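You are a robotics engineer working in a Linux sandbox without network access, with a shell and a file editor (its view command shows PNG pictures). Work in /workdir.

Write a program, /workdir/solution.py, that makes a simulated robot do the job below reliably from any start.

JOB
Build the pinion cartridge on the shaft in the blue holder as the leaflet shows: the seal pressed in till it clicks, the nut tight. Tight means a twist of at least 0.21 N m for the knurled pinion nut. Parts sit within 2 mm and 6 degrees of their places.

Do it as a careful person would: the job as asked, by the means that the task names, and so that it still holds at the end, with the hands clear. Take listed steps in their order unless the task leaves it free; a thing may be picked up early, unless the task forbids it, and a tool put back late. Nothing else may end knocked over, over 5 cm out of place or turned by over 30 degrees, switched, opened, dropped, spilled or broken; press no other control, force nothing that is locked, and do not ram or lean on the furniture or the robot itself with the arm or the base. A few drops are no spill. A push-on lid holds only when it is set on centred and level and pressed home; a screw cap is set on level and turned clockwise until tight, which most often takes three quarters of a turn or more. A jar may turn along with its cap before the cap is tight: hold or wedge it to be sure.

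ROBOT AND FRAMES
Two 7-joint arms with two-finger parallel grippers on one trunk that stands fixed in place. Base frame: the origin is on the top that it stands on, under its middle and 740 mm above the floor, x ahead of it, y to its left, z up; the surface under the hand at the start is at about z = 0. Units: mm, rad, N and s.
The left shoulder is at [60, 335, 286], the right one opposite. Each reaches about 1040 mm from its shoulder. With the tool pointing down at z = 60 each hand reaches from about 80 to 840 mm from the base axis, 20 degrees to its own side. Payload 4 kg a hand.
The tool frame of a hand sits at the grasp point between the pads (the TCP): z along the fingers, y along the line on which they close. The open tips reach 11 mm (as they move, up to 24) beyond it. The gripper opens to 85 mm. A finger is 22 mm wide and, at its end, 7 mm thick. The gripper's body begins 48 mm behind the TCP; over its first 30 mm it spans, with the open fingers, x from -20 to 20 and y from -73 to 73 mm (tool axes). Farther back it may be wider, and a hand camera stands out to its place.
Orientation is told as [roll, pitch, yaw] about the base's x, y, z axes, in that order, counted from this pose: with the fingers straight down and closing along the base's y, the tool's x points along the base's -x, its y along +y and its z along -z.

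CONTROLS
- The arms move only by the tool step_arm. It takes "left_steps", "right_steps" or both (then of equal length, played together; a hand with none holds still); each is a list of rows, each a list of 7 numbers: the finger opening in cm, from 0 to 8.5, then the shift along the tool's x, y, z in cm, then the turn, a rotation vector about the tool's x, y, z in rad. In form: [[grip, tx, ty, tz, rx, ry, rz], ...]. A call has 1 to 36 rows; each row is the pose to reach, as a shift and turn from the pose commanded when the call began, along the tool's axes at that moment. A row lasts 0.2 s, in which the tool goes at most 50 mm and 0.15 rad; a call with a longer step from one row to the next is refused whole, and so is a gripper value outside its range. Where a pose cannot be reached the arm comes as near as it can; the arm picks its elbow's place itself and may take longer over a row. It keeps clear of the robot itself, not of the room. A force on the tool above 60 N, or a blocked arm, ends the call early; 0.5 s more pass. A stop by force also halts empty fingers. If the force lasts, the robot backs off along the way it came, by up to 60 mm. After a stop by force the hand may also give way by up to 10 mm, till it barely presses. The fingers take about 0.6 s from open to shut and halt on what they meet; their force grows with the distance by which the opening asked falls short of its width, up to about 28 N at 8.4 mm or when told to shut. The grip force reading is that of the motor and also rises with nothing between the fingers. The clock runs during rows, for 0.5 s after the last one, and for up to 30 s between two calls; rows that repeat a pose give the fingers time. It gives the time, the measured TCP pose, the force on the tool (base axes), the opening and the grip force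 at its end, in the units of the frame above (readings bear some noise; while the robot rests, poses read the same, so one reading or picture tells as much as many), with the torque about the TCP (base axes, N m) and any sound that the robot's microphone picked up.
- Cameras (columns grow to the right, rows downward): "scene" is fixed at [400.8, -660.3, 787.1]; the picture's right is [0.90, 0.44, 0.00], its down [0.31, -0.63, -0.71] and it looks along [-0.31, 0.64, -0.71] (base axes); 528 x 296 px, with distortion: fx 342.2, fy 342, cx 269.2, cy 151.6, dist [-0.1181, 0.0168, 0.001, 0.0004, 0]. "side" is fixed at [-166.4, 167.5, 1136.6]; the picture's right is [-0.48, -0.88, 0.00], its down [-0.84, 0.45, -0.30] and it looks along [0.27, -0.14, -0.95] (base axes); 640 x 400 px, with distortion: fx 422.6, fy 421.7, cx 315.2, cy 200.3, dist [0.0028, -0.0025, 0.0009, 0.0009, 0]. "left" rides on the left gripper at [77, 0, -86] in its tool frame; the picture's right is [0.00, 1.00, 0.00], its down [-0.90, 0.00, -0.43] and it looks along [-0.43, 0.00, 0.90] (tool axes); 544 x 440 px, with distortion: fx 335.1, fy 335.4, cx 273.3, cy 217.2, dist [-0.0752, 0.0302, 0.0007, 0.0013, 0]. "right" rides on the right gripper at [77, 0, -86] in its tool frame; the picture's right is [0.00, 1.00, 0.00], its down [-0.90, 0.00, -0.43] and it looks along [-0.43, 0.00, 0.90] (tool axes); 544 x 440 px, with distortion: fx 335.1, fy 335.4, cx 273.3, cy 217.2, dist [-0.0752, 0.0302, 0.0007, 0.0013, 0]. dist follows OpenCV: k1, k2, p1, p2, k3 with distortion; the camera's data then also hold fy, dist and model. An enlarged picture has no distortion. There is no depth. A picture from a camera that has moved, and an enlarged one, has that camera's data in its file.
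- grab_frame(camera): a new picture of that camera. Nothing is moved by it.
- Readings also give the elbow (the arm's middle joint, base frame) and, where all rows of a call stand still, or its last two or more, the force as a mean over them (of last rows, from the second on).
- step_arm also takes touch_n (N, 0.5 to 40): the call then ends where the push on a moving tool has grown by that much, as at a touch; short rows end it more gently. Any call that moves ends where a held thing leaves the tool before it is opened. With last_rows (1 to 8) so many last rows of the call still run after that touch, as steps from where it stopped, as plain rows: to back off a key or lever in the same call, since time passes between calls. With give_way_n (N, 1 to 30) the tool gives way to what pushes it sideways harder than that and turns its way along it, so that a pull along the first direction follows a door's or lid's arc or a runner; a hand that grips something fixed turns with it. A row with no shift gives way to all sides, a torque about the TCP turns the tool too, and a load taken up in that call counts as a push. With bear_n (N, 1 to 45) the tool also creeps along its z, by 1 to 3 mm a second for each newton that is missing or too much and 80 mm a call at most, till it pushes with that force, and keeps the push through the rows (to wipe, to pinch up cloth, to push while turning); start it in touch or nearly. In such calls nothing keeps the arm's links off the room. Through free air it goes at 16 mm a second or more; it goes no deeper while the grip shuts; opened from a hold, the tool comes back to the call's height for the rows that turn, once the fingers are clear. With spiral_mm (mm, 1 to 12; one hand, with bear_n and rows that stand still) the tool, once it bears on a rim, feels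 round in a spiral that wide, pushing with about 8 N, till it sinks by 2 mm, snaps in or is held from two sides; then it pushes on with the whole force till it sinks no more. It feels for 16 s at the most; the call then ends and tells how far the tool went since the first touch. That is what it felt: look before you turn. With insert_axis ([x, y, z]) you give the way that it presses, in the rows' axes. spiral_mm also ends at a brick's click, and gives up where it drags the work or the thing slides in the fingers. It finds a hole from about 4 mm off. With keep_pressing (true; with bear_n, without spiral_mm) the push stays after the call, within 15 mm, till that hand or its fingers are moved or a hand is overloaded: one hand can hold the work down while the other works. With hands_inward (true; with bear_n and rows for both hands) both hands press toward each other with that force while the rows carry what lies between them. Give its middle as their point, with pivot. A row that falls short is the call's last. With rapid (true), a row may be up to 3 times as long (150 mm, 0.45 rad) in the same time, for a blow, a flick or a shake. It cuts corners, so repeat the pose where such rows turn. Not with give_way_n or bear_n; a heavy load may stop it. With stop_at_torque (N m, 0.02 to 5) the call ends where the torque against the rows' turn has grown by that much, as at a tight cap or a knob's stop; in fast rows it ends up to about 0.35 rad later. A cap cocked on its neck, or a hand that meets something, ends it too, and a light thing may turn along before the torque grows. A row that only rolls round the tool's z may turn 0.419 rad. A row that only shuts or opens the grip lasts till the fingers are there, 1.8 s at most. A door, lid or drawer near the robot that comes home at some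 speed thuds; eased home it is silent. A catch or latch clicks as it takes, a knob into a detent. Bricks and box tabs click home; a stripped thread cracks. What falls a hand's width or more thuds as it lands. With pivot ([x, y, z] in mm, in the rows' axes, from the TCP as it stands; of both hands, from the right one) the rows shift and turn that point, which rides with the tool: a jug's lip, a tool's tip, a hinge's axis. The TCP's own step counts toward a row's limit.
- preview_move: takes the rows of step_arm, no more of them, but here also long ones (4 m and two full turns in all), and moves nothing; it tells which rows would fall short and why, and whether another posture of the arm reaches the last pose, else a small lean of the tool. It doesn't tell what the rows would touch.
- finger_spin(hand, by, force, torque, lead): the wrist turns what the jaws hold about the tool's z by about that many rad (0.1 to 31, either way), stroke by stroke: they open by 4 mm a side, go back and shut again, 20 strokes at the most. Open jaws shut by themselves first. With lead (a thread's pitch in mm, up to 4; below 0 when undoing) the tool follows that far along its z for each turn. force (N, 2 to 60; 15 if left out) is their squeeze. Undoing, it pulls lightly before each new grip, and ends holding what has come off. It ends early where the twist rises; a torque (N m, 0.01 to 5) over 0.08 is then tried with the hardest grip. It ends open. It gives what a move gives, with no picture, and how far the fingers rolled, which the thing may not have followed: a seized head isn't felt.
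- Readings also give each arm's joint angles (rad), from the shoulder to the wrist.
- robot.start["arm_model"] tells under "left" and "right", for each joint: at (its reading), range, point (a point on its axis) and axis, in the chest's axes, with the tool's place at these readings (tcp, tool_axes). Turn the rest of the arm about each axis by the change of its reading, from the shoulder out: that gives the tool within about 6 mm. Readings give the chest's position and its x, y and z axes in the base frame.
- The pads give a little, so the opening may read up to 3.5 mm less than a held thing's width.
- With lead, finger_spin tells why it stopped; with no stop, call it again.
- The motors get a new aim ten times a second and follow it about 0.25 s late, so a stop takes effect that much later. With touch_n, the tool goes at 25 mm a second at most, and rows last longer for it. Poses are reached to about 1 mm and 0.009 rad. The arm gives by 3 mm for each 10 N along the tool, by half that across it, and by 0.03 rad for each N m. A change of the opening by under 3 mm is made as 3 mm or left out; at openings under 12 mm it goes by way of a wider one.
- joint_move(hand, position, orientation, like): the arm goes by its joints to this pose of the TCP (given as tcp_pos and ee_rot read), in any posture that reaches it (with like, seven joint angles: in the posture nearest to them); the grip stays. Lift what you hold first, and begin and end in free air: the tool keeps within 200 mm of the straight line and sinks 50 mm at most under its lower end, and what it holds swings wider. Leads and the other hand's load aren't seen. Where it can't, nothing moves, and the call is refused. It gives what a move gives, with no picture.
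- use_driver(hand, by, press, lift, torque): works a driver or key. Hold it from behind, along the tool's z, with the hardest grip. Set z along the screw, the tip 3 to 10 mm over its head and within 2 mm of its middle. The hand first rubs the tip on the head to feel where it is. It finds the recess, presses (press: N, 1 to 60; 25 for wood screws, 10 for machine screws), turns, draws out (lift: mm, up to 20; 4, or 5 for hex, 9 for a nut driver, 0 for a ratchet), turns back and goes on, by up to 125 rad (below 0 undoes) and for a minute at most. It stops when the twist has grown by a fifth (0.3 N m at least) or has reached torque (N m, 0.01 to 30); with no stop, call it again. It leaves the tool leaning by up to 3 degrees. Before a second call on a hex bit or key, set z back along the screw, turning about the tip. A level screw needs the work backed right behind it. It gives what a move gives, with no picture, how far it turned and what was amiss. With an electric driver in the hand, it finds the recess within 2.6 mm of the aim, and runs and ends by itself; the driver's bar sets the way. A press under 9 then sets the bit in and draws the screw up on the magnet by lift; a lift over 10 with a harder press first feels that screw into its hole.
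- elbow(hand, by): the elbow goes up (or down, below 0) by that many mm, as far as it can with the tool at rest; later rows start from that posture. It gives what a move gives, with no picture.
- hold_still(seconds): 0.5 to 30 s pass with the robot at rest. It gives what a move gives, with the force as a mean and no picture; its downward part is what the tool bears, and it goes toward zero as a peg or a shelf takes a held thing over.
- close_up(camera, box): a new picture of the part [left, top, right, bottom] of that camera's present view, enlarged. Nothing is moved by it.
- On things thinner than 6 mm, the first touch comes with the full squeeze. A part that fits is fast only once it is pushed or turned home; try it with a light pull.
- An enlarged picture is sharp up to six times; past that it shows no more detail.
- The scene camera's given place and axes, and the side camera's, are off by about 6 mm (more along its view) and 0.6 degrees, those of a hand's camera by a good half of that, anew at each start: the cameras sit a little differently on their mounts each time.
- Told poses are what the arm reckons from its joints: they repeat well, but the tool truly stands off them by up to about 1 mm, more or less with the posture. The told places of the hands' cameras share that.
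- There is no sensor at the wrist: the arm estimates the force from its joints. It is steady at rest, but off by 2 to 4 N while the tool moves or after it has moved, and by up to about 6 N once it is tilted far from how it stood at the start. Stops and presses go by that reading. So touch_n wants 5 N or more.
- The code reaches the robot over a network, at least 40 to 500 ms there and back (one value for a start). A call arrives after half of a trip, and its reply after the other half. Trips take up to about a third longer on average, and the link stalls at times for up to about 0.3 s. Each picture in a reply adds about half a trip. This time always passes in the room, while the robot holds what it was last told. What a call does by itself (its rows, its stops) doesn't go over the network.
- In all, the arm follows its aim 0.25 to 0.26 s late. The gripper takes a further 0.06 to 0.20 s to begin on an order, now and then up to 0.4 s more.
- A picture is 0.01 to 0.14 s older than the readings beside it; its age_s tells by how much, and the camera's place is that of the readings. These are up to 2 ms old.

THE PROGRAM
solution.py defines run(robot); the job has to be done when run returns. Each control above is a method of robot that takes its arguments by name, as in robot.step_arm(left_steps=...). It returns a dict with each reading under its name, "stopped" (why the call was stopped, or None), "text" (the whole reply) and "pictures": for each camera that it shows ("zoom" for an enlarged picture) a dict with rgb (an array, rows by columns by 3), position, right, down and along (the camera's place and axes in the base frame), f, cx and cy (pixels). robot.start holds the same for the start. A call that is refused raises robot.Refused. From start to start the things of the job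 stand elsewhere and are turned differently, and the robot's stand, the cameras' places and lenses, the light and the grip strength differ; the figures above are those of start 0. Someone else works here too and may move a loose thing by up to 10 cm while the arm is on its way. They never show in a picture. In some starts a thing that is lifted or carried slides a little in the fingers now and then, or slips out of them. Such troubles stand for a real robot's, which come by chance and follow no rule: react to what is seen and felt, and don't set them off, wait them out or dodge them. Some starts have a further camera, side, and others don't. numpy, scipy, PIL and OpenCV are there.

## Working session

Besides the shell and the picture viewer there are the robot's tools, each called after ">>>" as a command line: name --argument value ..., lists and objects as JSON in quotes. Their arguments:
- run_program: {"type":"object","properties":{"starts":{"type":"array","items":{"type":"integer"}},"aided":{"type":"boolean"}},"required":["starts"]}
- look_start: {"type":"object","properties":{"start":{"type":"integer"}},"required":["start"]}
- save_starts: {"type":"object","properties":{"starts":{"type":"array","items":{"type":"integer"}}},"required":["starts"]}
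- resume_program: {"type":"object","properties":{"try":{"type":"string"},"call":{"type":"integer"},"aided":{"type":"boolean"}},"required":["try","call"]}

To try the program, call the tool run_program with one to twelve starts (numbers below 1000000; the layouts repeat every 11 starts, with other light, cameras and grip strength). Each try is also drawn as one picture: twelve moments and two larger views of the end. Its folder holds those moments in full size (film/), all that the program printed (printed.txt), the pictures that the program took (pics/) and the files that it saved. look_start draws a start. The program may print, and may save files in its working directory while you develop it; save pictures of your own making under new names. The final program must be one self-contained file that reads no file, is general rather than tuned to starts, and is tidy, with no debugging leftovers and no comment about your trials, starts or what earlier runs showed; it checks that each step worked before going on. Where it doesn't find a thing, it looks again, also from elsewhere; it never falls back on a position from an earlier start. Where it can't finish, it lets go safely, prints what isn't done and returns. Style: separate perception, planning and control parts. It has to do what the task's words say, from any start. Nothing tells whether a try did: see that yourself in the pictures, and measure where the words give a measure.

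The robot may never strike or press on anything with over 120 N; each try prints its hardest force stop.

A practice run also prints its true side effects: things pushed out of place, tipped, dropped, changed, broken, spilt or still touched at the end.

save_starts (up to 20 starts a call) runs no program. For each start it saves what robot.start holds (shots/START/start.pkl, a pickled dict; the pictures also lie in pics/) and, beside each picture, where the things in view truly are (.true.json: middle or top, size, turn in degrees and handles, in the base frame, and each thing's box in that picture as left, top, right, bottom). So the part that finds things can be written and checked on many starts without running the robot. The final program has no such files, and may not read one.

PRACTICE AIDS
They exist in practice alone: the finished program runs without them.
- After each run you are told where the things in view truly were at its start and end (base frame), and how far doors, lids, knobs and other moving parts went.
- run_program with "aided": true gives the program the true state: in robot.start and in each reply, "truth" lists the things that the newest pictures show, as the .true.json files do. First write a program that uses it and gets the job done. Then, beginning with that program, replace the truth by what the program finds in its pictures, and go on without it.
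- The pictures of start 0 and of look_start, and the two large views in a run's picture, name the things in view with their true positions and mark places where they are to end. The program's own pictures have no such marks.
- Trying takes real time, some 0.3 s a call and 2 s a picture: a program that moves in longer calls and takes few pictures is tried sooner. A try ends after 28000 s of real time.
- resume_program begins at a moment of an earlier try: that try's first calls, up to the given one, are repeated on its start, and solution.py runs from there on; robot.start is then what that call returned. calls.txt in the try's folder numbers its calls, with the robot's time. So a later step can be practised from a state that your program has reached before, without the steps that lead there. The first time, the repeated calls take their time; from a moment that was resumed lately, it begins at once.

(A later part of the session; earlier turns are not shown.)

View /workdir/m.png

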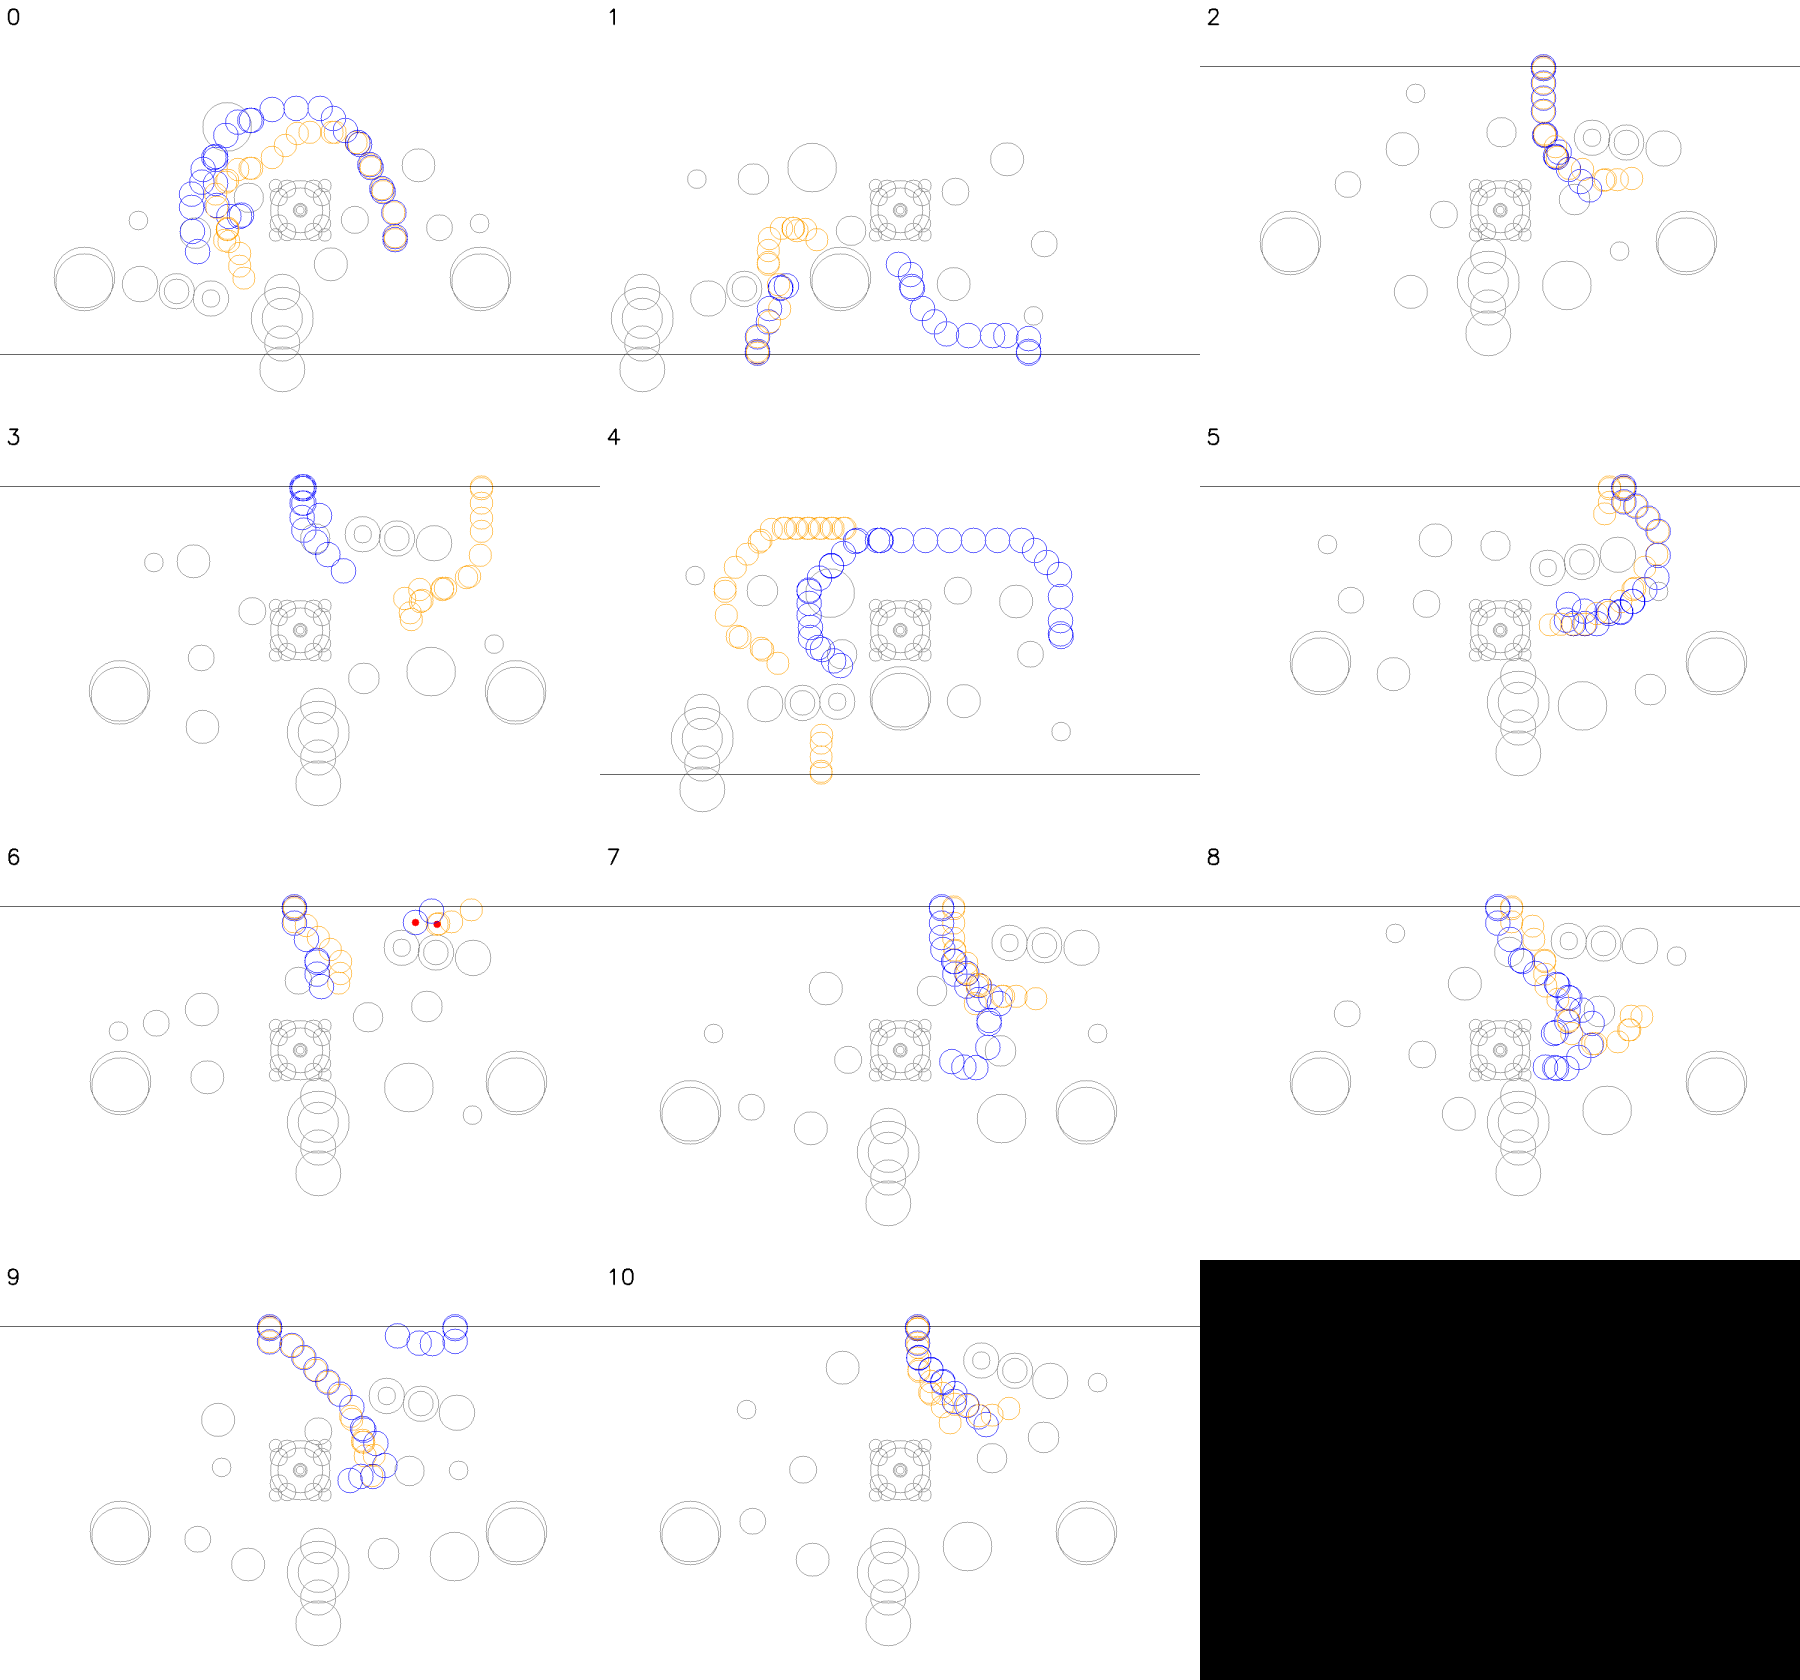

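```bash
cd /workdir && ls && wc -l src/*.py && cat build.py && ls runs | tail -30
```

```text
base.py
build.py
ed.py
fake.py
fake2.py
fake3.py
lathe.py
ld.py
lg.py
lg.sh
lint.py
log.txt
m.png
m1.png
mc.py
mont.py
mr.py
old
pics
runs
shots
solution.py
src
start0
t1.py
t10.py
t11.py
t12.py
t13.py
t14.py
t15.py
t16.py
t17.py
t18.py
t19.py
t2.py
t20.py
t21.py
t22.py
t23.py
t24.py
t25.py
t26.py
t27.py
t28.py
t29.py
t3.py
t30.py
t31.py
t32.py
t33.py
t34.py
t35.py
t36.py
t37.py
t38.py
t39.py
t4.py
t40.py
t41.py
t42.py
t43.py
t44.py
t45.py
t46.py
t47.out
t47.py
t48.out
t48.py
t48a.out
t49.py
t5.py
t50.py
t51.py
t52.py
t53.py
t54.pk
t54.py
t55.py
t56.py
t57.py
t58.py
t59.py
t6.py
t60.py
t7.py
t8.py
t9.py
tints.pkl
vt.py
   159 src/bench.py
   192 src/control.py
   103 src/dbg.py
   112 src/exp1.py
    31 src/exp10.py
    22 src/exp11.py
    33 src/exp12.py
    25 src/exp13.py
    58 src/exp14.py
     8 src/exp15.py
    63 src/exp16.py
    83 src/exp17.py
    56 src/exp18.py
    31 src/exp19.py
    56 src/exp2.py
    69 src/exp20.py
    42 src/exp3.py
    47 src/exp4.py
     8 src/exp5.py
    18 src/exp6.py
     7 src/exp7.py
    37 src/exp8.py
    51 src/exp9.py
   411 src/job.py
   109 src/kin.py
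   144 src/parts.py
   233 src/plan.py
   164 src/scout.py
   213 src/tactics.py
   333 src/vision.py
  2918 total
"""python3 build.py [dbg [checkpoint [experiment]]]"""
import sys,re
HEAD = '''"""Builds the pinion cartridge on the shaft in the blue holder.

The hand cameras find the holder and the twelve parts, and are calibrated on the shaft's tip. In the leaflet's order,
each part is taken with leaning fingers, so that the camera looks down its bore, centred on the shaft by sight, felt
down to its seat and inspected. The seal is pressed till it clicks, and the nut is turned till the wrist feels the
torque. A part that has been moved or has fallen is looked for, set upright if need be, and fetched again.

Units are mm, rad and N, in the robot's base frame, unless a name or a comment says otherwise.
"""
from contextlib import suppress
from copy import copy
from dataclasses import dataclass, replace
from functools import partial

import cv2
import numpy as np
from scipy.ndimage import gaussian_filter1d
from scipy.optimize import least_squares
from scipy.sparse.csgraph import dijkstra
from scipy.spatial import Delaunay
from scipy.spatial.transform import Rotation
'''
TITLES = dict(kin='Models: the robot', parts='Models: the parts', vision='Perception: reading pictures',
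              plan='Planning: postures and paths', bench='Planning: the state of the bench', tactics='Planning: a stance for each step',
              control='Control: one arm', scout='Control: placing the hands and their cameras', job='Control: the job')
def build(dbg=False,resume=None,extra=()):
    names='kin parts vision plan bench tactics control'.split()+['dbg']*dbg+['scout','job']+list(extra)
    head=HEAD;body=[]
    for n in names:
        rest=[]
        for l in open(f'src/{n}.py').read().split('\n'):
            if re.match(r'from (kin|plan|control|parts|vision|scout|job|dbg|bench|tactics) import',l): continue
            if l.endswith('# dbg') and not dbg: continue
            if re.match(r'(import|from) \S+',l):
                if n not in TITLES and l+'\n' not in head: head+=l+'\n'
            else: rest.append(l)
        text='\n'.join(rest).strip('\n')
        gap='\n\n\n' if re.match('def|class|@',text) else '\n\n'
        body.append((('# ---- %s '%TITLES[n]).ljust(120,'-')+gap if n in TITLES else '')+text)
    t=head+'\n\n'+'\n\n\n'.join(body)+'\n'
    return t.replace('RESUME = None','RESUME = %r'%resume) if resume else t
if __name__=='__main__':
    a=sys.argv[1:]
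    open('solution.py','w').write(build(bool(a),a[1] if len(a)>1 and a[1] else None,a[2:]))
046_start146
046_start147
046_start148
046_start149
046_start150
046_start151
046_start152
046_start153
046_start154
046_start155
047_start1001
047_start1002
047_start1003
047_start1004
047_start1005
047_start1006
047_start1007
047_start1008
047_start1009
047_start1010
047_start1011
047_start1012
048_start1003
048_start1004
048_start1005
048_start1010
049_start1010
050_start1003
051_start1003
052_start1003
```

```bash
cd /workdir && cat src/job.py
```

```text
from contextlib import suppress
from functools import partial
from scout import *

ATTEMPTS = 8
CLEAR_HEIGHT = 195.0    # the TCP's height at which fingers and part are clear of the shaft
TIP_PRESS = 2.2         # how far finger tips that have to reach the bench are aimed below it
LEAST_PINCH = 3.0       # the finger tips ride over a thinner part that lies on the bench
PRESS_OPENING = 42.0
SEAL_FORCES = (24, 32, 40)
NUT_TORQUES = (0.3, 0.25)


class Job:
    """Builds the cartridge step by step; each step checks its result and raises Trouble where it failed."""

    def __init__(self, robot):
        self.planner = Planner(robot.start)
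        self.arms = {hand: Arm(robot, self.planner, hand) for hand in HANDS}
        self.bench = Bench(self.planner)
        self.tactics = Tactics(self.planner, self.bench)
        self.scout = Scout(robot, self.planner, self.arms, self.bench, self.tactics)

    def steps(self):
        yield 'find the holder and the parts', self.survey
        for part in LEAFLET_ORDER:
            yield f'fit the {part.name}', partial(self.fit, part)
            if part is SEAL:
                yield 'press the seal in', self.press_seal
        yield 'tighten the nut', self.tighten

    def persist(self, name, step):
        """Try a step till it works, each time another way; returns whether it did."""
        self.planner.missed.clear()
        for attempt in range(ATTEMPTS):
            self.planner.whim = 0.6 * attempt
            try:
                step()
                return True
            except Exception as trouble:    # whatever the fault, the hands have to let go safely
                print(f'Trying to {name}: {trouble}.')
                log('TROUBLE', name, trouble, '' if isinstance(trouble, Trouble) else traceback.format_exc())  # dbg
                self.empty_hands()
        return False

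    def survey(self):
        self.scout.search(LEAFLET_ORDER)
        if self.bench.tip is None or len(self.bench.places) < len(LEAFLET_ORDER) - 1:
            raise Trouble('not everything was found')
        self.bench.close_survey()

    def fit(self, part):
        """Bring a part to the shaft, unless it has got there already, and see that it lies in its place."""
        bench, camera = self.bench, None
        if not bench.left_near_shaft(part):
            arm, phase = self.fetch(part)
            self.mount(arm, arm.part, phase)
            camera = arm if abs(arm.lean - LOOK_LEANS[0]) < 0.16 else None
        if not self.inspect(part, part.seat, camera):
            if not bench.is_threaded(part):
                bench.dropped.add(part)
                self.scout.search([part])
            if part in bench.places:
                raise Trouble('it has fallen beside the shaft')
            self.nudge(part)
        bench.dropped.discard(part)
        bench.fitted.append(part)
        bench.update()

    def fetch(self, part):
        """Get the part into a hand, held so that it can go on the shaft."""
        bench, ready = self.bench, self.scout.mounts
        for _ in range(6):
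            self.scout.search([part])
            if part not in bench.places:
                bench.dropped.add(part)
                raise Trouble('it was not found')
            lying = self.examine(part) if part in bench.dropped else part
            if bench.places[part][2] < part.shelf - 4:
                if part.height < LEAST_PINCH:
                    return self.pick_at_edge(part)
                flat, rib = part.lying_flat(), bench.first_places[part]
                self.set_down(self.pick(flat, self.tactics.shift(flat, rib, np.radians([0, 5, -5, 10]), ready))[0], rib)
                continue
            stances = self.tactics.carry(lying, bench.places[part], ready)
            if all(map(self.planner.misses, stances)):
                self.relocate(lying)
            elif lying.turn:
                self.tip_up(self.pick(lying, stances)[0])
            else:
                return self.pick(part, stances)
        raise Trouble('it could not be laid so that a hand can take it')

    def examine(self, part):
        """Look at a loose part from straight above; notes and returns it as it lies."""
        bench, foot = self.bench, self.bench.places[part]
        arm, _ = self.scout.reach(self.tactics.above(bench.as_it_lies(part), self.scout.mounts), 60)
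        view = self.scout.look(arm, foot + part.height / 2 * UP, part.radius + 22)
        lying, seen, score = recognise(view, foot, bench.ways_to_lie([part]))
        log('examined', lying.turn, lying.heading, seen, score)  # dbg
        if score < 0.5:
            bench.forget(part)
            raise Trouble('it is no longer where it was')
        bench.note(lying, view.level(seen, foot[2]))
        return lying

    def tip_up(self, arm):
        """Tip a fallen part up with the wrist, and let it settle on the bench."""
        part = arm.part
        stances, spot = self.tactics.settle(arm.hand, part, arm.lean)
        _, stance = self.scout.take(stances)
        log('settle', stance.yaw, stance.lean, stance.cost, spot)  # dbg
        arm.move(stance.points[2] + (part.radius + 8) * UP)
        arm.feel(stance.points[2])
        arm.release()
        self.bench.last_places[part] = spot
        arm.move(arm.aim - 60 * arm.axes[:, 2] + 10 * UP, speed=60)

    def relocate(self, part):
        """Move a part that is awkward to reach to a spot that is not: by another grip, or else by its bore."""
        stances, spot = self.tactics.relay(part, self.scout.mounts)
        log('RELAY', spot)  # dbg
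        if not all(map(self.planner.misses, stances)):
            return self.set_down(self.pick(part, stances)[0], spot)
        if part.shelf or part.heading is not None:
            raise Trouble('no hand can get round it')
        part = self.examine(part)
        stances, spot = self.tactics.drag(part, self.scout.mounts)
        arm, stance = self.scout.reach(stances, 0)
        log('DRAG', arm.hand, stance.yaw, stance.lean, stance.cost, spot)  # dbg
        self.bench.forget(part)
        arm.move(stance.points[1] + 12 * UP)
        if arm.feel(stance.points[1]):
            raise Trouble('the finger tips did not find its bore')
        arm.move(stance.points[2], speed=30)
        arm.move(stance.points[3])
        self.bench.last_places[part] = spot

    def feel_edge(self, part):
        """Find the bench's front edge with the sides of the fingers; returns the stance that felt it."""
        bench = self.bench
        arm, stance = self.scout.reach(self.tactics.feel_for_edge(part, self.scout.mounts), part.opening)
        on_top = arm.feel(stance.points[1], speed=22)
        if on_top or not arm.feel(stance.points[2], speed=15):
            bench.edge += bench.outward * (60 if on_top else -60)
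            raise Trouble("the bench's edge is not where it was expected")
        side = arm.tcp - PAD_HALF_WIDTH * arm.axes[:, 0]
        bench.edge = side[0] - side[2] * arm.axes[0, 2] / arm.axes[2, 2]
        log('EDGE', bench.edge, arm.hand, arm.tcp)  # dbg
        arm.rise(stance.points[0][2])
        return stance

    def slide(self, part, stop, stances):
        """Press both finger tips on a flat part and draw it toward the stop; it lags a little behind them."""
        bench, planned = self.bench, self.bench.places[part]
        arm, stance = self.scout.reach(stances, SLIDE_OPENING)
        self.sight_loose(arm, part, 14)
        top = stance.points[1] + bench.places[part] - planned
        arm.move(top + 6 * UP)
        arm.feel(top - 5 * UP)
        arm.bear(8, arm.line(np.append(stance.points[2][:2], arm.aim[2]), speed=30, eased=True))
        arm.move(stance.points[3], speed=60)
        bench.note(part, stop)
        self.sight_loose(arm, part, 14)
        log('SLID', arm.hand, stance.yaw, stop, bench.places[part])  # dbg

    def pick_at_edge(self, part):
        """Slide a part that is too thin to be pinched till almost half of it overhangs the bench, and take it there."""
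        bench, felt = self.bench, self.feel_edge(part)
        lane = felt.points[0][1]
        for _ in range(25):
            foot = bench.places[part]
            inside = (bench.edge - foot[0]) * bench.outward
            if inside < 2.8 and abs(foot[1] - lane) < 15:
                return self.pick(part.overhanging(), self.tactics.at_edge(felt.hand, part.overhanging(), foot))
            if inside < 40 and abs(foot[1] - lane) < 15:
                stop = bench.by_edge(foot[1], 1.4)
                stances = self.tactics.stroke(part, stop, [felt.hand], [felt.yaw])
            else:
                options = ((stop, self.tactics.stroke(part, stop, self.scout.mounts))
                           for stop in bench.strokes(part, bench.by_edge(lane, 25))[1])
                stop, stances = next((option for option in options if option[1]), (None, []))
            self.slide(part, stop, stances)
        raise Trouble("it did not get to the bench's edge")

    def sight_loose(self, arm, part, within):
        """Look at a part that lies under the hand, and note its exact place."""
        bench, foot = self.bench, self.bench.places[part]
        view = self.scout.look(arm, foot + part.height * UP, part.radius + within + 2)
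        seen = locate(view, part.rings, foot, within, (0, -foot[2]) if foot[2] else (0,), rise=5)
        log('loose', seen.foot, seen.match, seen.ring_match)  # dbg
        if seen.match < 0.5:
            bench.forget(part)
            raise Trouble('it is no longer where it was')
        other_level = arm.hand in self.scout.mounts and abs(seen.foot[2] - foot[2]) > 4
        bench.note(part, view.level(seen.foot, max(seen.foot[2], 0) if other_level else foot[2]))
        return view, seen

    def pick(self, part, stances):
        """Take a loose part; returns the arm and the turn from the tool's yaw to the part's bolt holes."""
        bench, phase = self.bench, 0.0
        arm, stance = self.scout.reach(stances, part.opening)
        log('pick', arm.hand, stance.yaw, stance.lean, stance.cost, stance.postures[0])  # dbg
        # A fallen part has just been examined, from a better side than this stance has of it.
        if not part.turn:
            view, seen = self.sight_loose(arm, part, 14)
            phase = hole_phase(view, part, seen)[0] - stance.yaw if part.holes else 0.0
        foot = bench.places[part]
        hold = foot + hold_offset(stance.turns[0], stance.lean, part)
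        arm.move(hold + (part.height - part.hold + 12) * UP)
        press = TIP_PRESS * (foot[2] + part.hold - part.bite < 0.5)
        if arm.feel(hold - press * UP, speed=22) and arm.tcp[2] > hold[2] + 1.5:
            bench.forget_around(hold)
            raise Trouble('the fingers met something on the way down')
        if not part.turn:
            self.sight_loose(arm, part, 6)
        if np.linalg.norm(bench.places[part] - foot) > (2.5 if arm.hand in self.scout.mounts else 4):
            raise Trouble('it has shifted between the fingers')
        bench.forget(part)
        arm.grasp(part, stance.lean)
        arm.move(hold + 15 * UP, speed=30)
        arm.move(stance.points[0], speed=80)
        return arm, phase

    def set_down(self, arm, spot):
        """Put the held part down gently on a free spot."""
        part = arm.part
        _, stance = self.scout.take(self.tactics.on_bench(arm.hand, part, spot, [arm.lean]))
        arm.move(stance.points[1] + 5 * UP)
        arm.feel(stance.points[2] - 1.5 * UP)
        arm.release()
        self.bench.note(part, spot)
        arm.move(stance.points[0])

    def sight_held(self, arm, part):
        """The held part, and the shaft's tip seen through its bore."""
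        foot = arm.tcp - hold_offset(arm.axes, arm.lean, part)
        view = self.scout.look(arm, foot + part.height * UP, min(part.radius, 30) + 7)
        squash = arm.axes @ np.diag([1, (arm.width + 1) / part.width if part.soft else 1, 1]) @ arm.axes.T
        held = locate(view.unsquashed(foot, squash), part.rings, foot, 6, (0, -4), rise=2.5, sway=0.02)
        held.foot = foot + squash @ (held.foot - foot)
        tip = locate(view, TIP_RINGS, self.bench.tip, 3, rise=0.3)
        log('held', held.foot - foot, np.degrees(held.tilt), held.match, 'tip', tip.foot, tip.match)  # dbg
        return view, held, tip

    def align(self, arm, part, height, least_match):
        """Centre the held part on the shaft with its foot at this height; returns its last sighting."""
        bench = self.bench
        for count in range(7):
            view, held, tip = self.sight_held(arm, part)
            if held.match < least_match:
                raise Trouble('it does not sit in the fingers as it should')
            bench.note_tip(tip)
            miss = (bench.centre_for(part) - held.foot) * [1, 1, 0]
            turn = wrap(bench.phase - hole_phase(view, part, held)[0], SIXTH) if part is FLANGE else 0.0
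            log('miss', miss, np.degrees(turn))  # dbg
            centred = max(np.linalg.norm(miss), 13 * abs(turn)) < part.leeway + 0.06 * count
            if centred and (tip.match > 0.55 or count > 1) and held.foot[2] < height + 6:
                return held
            (aim, axes), = arm.arc(held.foot, [turn])
            aim = aim + 0.75 * miss + (height - held.foot[2]) * UP
            # Each correction ends with the same short descent, so that the joints' play is taken up as on the way down.
            descent = [(aim + rise * UP, axes) for rise in (3, 0)]
            arm.follow(arm.line(aim + 6 * UP, axes, speed=40, eased=True) + descent)
        raise Trouble('it could not be centred on the shaft')

    def lower(self, arm, part):
        """Feel the held part down the shaft; where it catches, centre it anew and ease it past."""
        height, least_match = part.hover, 0.45
        for count in range(4):
            held = self.align(arm, part, height, least_match)
            if held.foot[2] < part.lowest + 3.5:
                return
            above, least_match = arm.tcp[2] - held.foot[2], max(least_match, held.match - 0.2)
            if part.gate:
                arm.feel(np.append(arm.aim[:2], min(part.gate + 2.5 + above, arm.aim[2])))
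                arm.wind(part.gate - 2.5 + above, 0.8)
                log('wound', arm.tcp[2] - above, arm.force)  # dbg
            for stir in (0, 0.6, 1.2)[:count + 1]:
                if stir:
                    arm.follow(arm.stirring(self.bench.axis, stir))
                arm.feel(np.append(arm.aim[:2], part.lowest + above))
                caught = arm.tcp[2] - above
                log('down', caught, 'wanted', part.lowest, arm.force)  # dbg
                if caught < max(part.lowest, part.seat) + 2.5:
                    return
            height = caught + 3 if caught > 110 else part.hover
            arm.rise(height + above, speed=40)
        raise Trouble('it does not go down the shaft')

    def mount(self, arm, part, phase):
        """Carry the held part over the shaft, lower it to its place and let go."""
        bench = self.bench
        yaws = bench.phase - phase + SIXTH * np.arange(6) if part.holes else ALL_YAWS
        _, stance = self.scout.take(self.tactics.on_shaft(arm.hand, part, yaws, [arm.lean]))
        log('mount', stance.yaw, stance.cost, stance.postures[0])  # dbg
        arm.move(stance.points[0] - 24 * UP, speed=80)
        self.lower(arm, part)
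        self.sight_held(arm, part)  # dbg
        if part is NUT:
            arm.follow(arm.arc(bench.axis + arm.aim - arm.tcp, np.linspace(0, -NUT_FIRST_TURN, 15)[1:]))
        arm.release()
        bench.last_places[part] = bench.axis
        arm.move(np.append(arm.aim[:2], max(arm.aim[2] + 20, 150)))

    def inspect(self, part, seat, arm=None):
        """Look down on the shaft, by default with the nearest camera; returns whether the part lies at this height."""
        bench = self.bench
        if arm is None:
            arm, _ = self.scout.take(self.tactics.over_shaft(self.scout.mounts, (170,), 85), 85)
        view = self.scout.look(arm, bench.axis + (seat + part.height) * UP, min(part.radius, 30) + 10)
        arm.rise(CLEAR_HEIGHT)
        bench.note_tip(locate(view, TIP_RINGS, bench.tip, 4, rise=0.3))
        phase, clear = spline_phase(view, bench.tip)
        if clear > 0.2 and LEAFLET_ORDER.index(part) < LEAFLET_ORDER.index(FLANGE):
            bench.phase = phase
        if part is CAGE:
            bench.note_mouth(locate(view, CAGE.rings, bench.axis + seat * UP, 3, rise=0.5))
        log('inspect', part.name, 'tip', bench.tip, np.degrees(phase), clear, bench.mouth)  # dbg
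        return lies_on(view, part, bench.axis + seat * UP)

    def nudge(self, part):
        """Ease down a part that hangs on the shaft, with a light, stirring push of both finger tips."""
        bench, top = self.bench, part.seat + part.rings[0][1]
        opening = 33 if part is SMALL_CUP else max(part.rings[0][0] + part.rings[-1][0] - 6, 27)
        arm, stance = self.scout.take(self.tactics.over_shaft(
            self.scout.mounts, (170, top - 5, top - 5), opening, (0, 0, -NUDGE_TURN)), opening)
        arm.move(np.append(arm.aim[:2], arm.aim[2] - 170 + min(SHAFT_TOP + part.height + 4, 170)))
        if not arm.feel(stance.points[1], speed=22):
            bench.last_places[part] = bench.tip
            raise Trouble('it is not on the shaft')
        log('nudge touch', arm.tcp[2] - stance.points[1][2] - 5)  # dbg
        arm.bear(min(8 + 12 * self.planner.whim, 30), arm.stirring(bench.axis, 0.8, -NUDGE_TURN))
        proud = arm.tcp[2] - stance.points[1][2] - 5
        log('nudged', proud, arm.force)  # dbg
        arm.rise(stance.points[0][2])
        if not (self.inspect(part, part.seat, arm) or abs(proud) < 1.5 and bench.is_threaded(part)):
            raise Trouble('it does not lie in its place')

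    def press_seal(self):
        """Push on the seal's rim with both finger tips, harder and harder till it clicks."""
        top = SEAL.seat + SEAL.rings[0][1]
        arm, stance = self.scout.take(
            self.tactics.over_shaft(self.scout.mounts, (170, top + 8, top - 5), PRESS_OPENING), PRESS_OPENING)
        arm.move(stance.points[1])
        arm.feel(stance.points[2])
        for force in SEAL_FORCES:
            if not self.clicked():
                arm.bear(force)
                log('pressed', force, arm.tcp[2] - stance.points[2][2] + top - 5, arm.sounds)  # dbg
        arm.rise(CLEAR_HEIGHT)
        if not self.clicked():
            raise Trouble('no click was heard')

    def clicked(self):
        return any('snap' in arm.sounds for arm in self.arms.values())

    def tighten(self):
        """Run the nut down, stroke by stroke, till the wrist feels the torque twice with the nut at the bottom."""
        arm, stance = self.scout.take(self.tactics.round_nut(self.scout.mounts), NUT.width + 16)
        log('spin', arm.hand, stance.yaw, stance.lean, stance.cost, stance.postures[1])  # dbg
        turned, stops = 0.0, 0
        while stops < 2 and turned < 60:
            arm.move(stance.points[1], stance.turns[1], spin=0.7)
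            rolled, stopped = arm.spin(2.3 if stance.lean else 7.0, NUT_TORQUES[turned > 44])
            turned, stops = turned + max(rolled, 0.5), stops + 1 if stopped else 0
            log('spun', rolled, stopped, turned, nut_truth(self))  # dbg
        arm.rise(CLEAR_HEIGHT)
        if stops < 2:
            raise Trouble('it did not get tight')
        if not self.inspect(NUT, NUT_TIGHT):
            raise Trouble('it is not down on the washer')

    def empty_hands(self):
        """Put down what the hands still hold, and lift them clear."""
        bench = self.bench
        for arm in self.arms.values():
            part = arm.part
            with suppress(Trouble):
                if part and arm.holds(part):
                    arm.rise(CLEAR_HEIGHT, speed=60)
                    for spot in [bench.last_places[part], *bench.free_spots(part, arm.tcp)[:12:3]]:
                        if self.tactics.on_bench(arm.hand, part, spot, [arm.lean]):
                            self.set_down(arm, spot)
                            break
            if arm.part:
                bench.dropped.add(part)
                bench.last_places[part] = arm.tcp - hold_offset(arm.axes, arm.lean, part)
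                arm.release()
            elif arm.width > arm.opening + 2:
                arm.grip(arm.width + 14)
            with suppress(Trouble):
                arm.rise(CLEAR_HEIGHT)

    def stand_clear(self):
        self.empty_hands()
        for arm in self.arms.values():
            with suppress(Trouble):
                arm.rise(CLEAR_HEIGHT + 70)


def run(robot):
    robot = spy(robot)  # dbg
    job = Job(robot)
    steps = list(job.steps())
    steps = resume(job, robot, steps)  # dbg
    while steps and job.persist(*steps[0]):
        checkpoint(job, robot, steps)  # dbg
        del steps[0]
    job.stand_clear()
    print('Not done: ' + ', '.join(name for name, _ in steps) + '.' if steps else 'The cartridge is built.')
```

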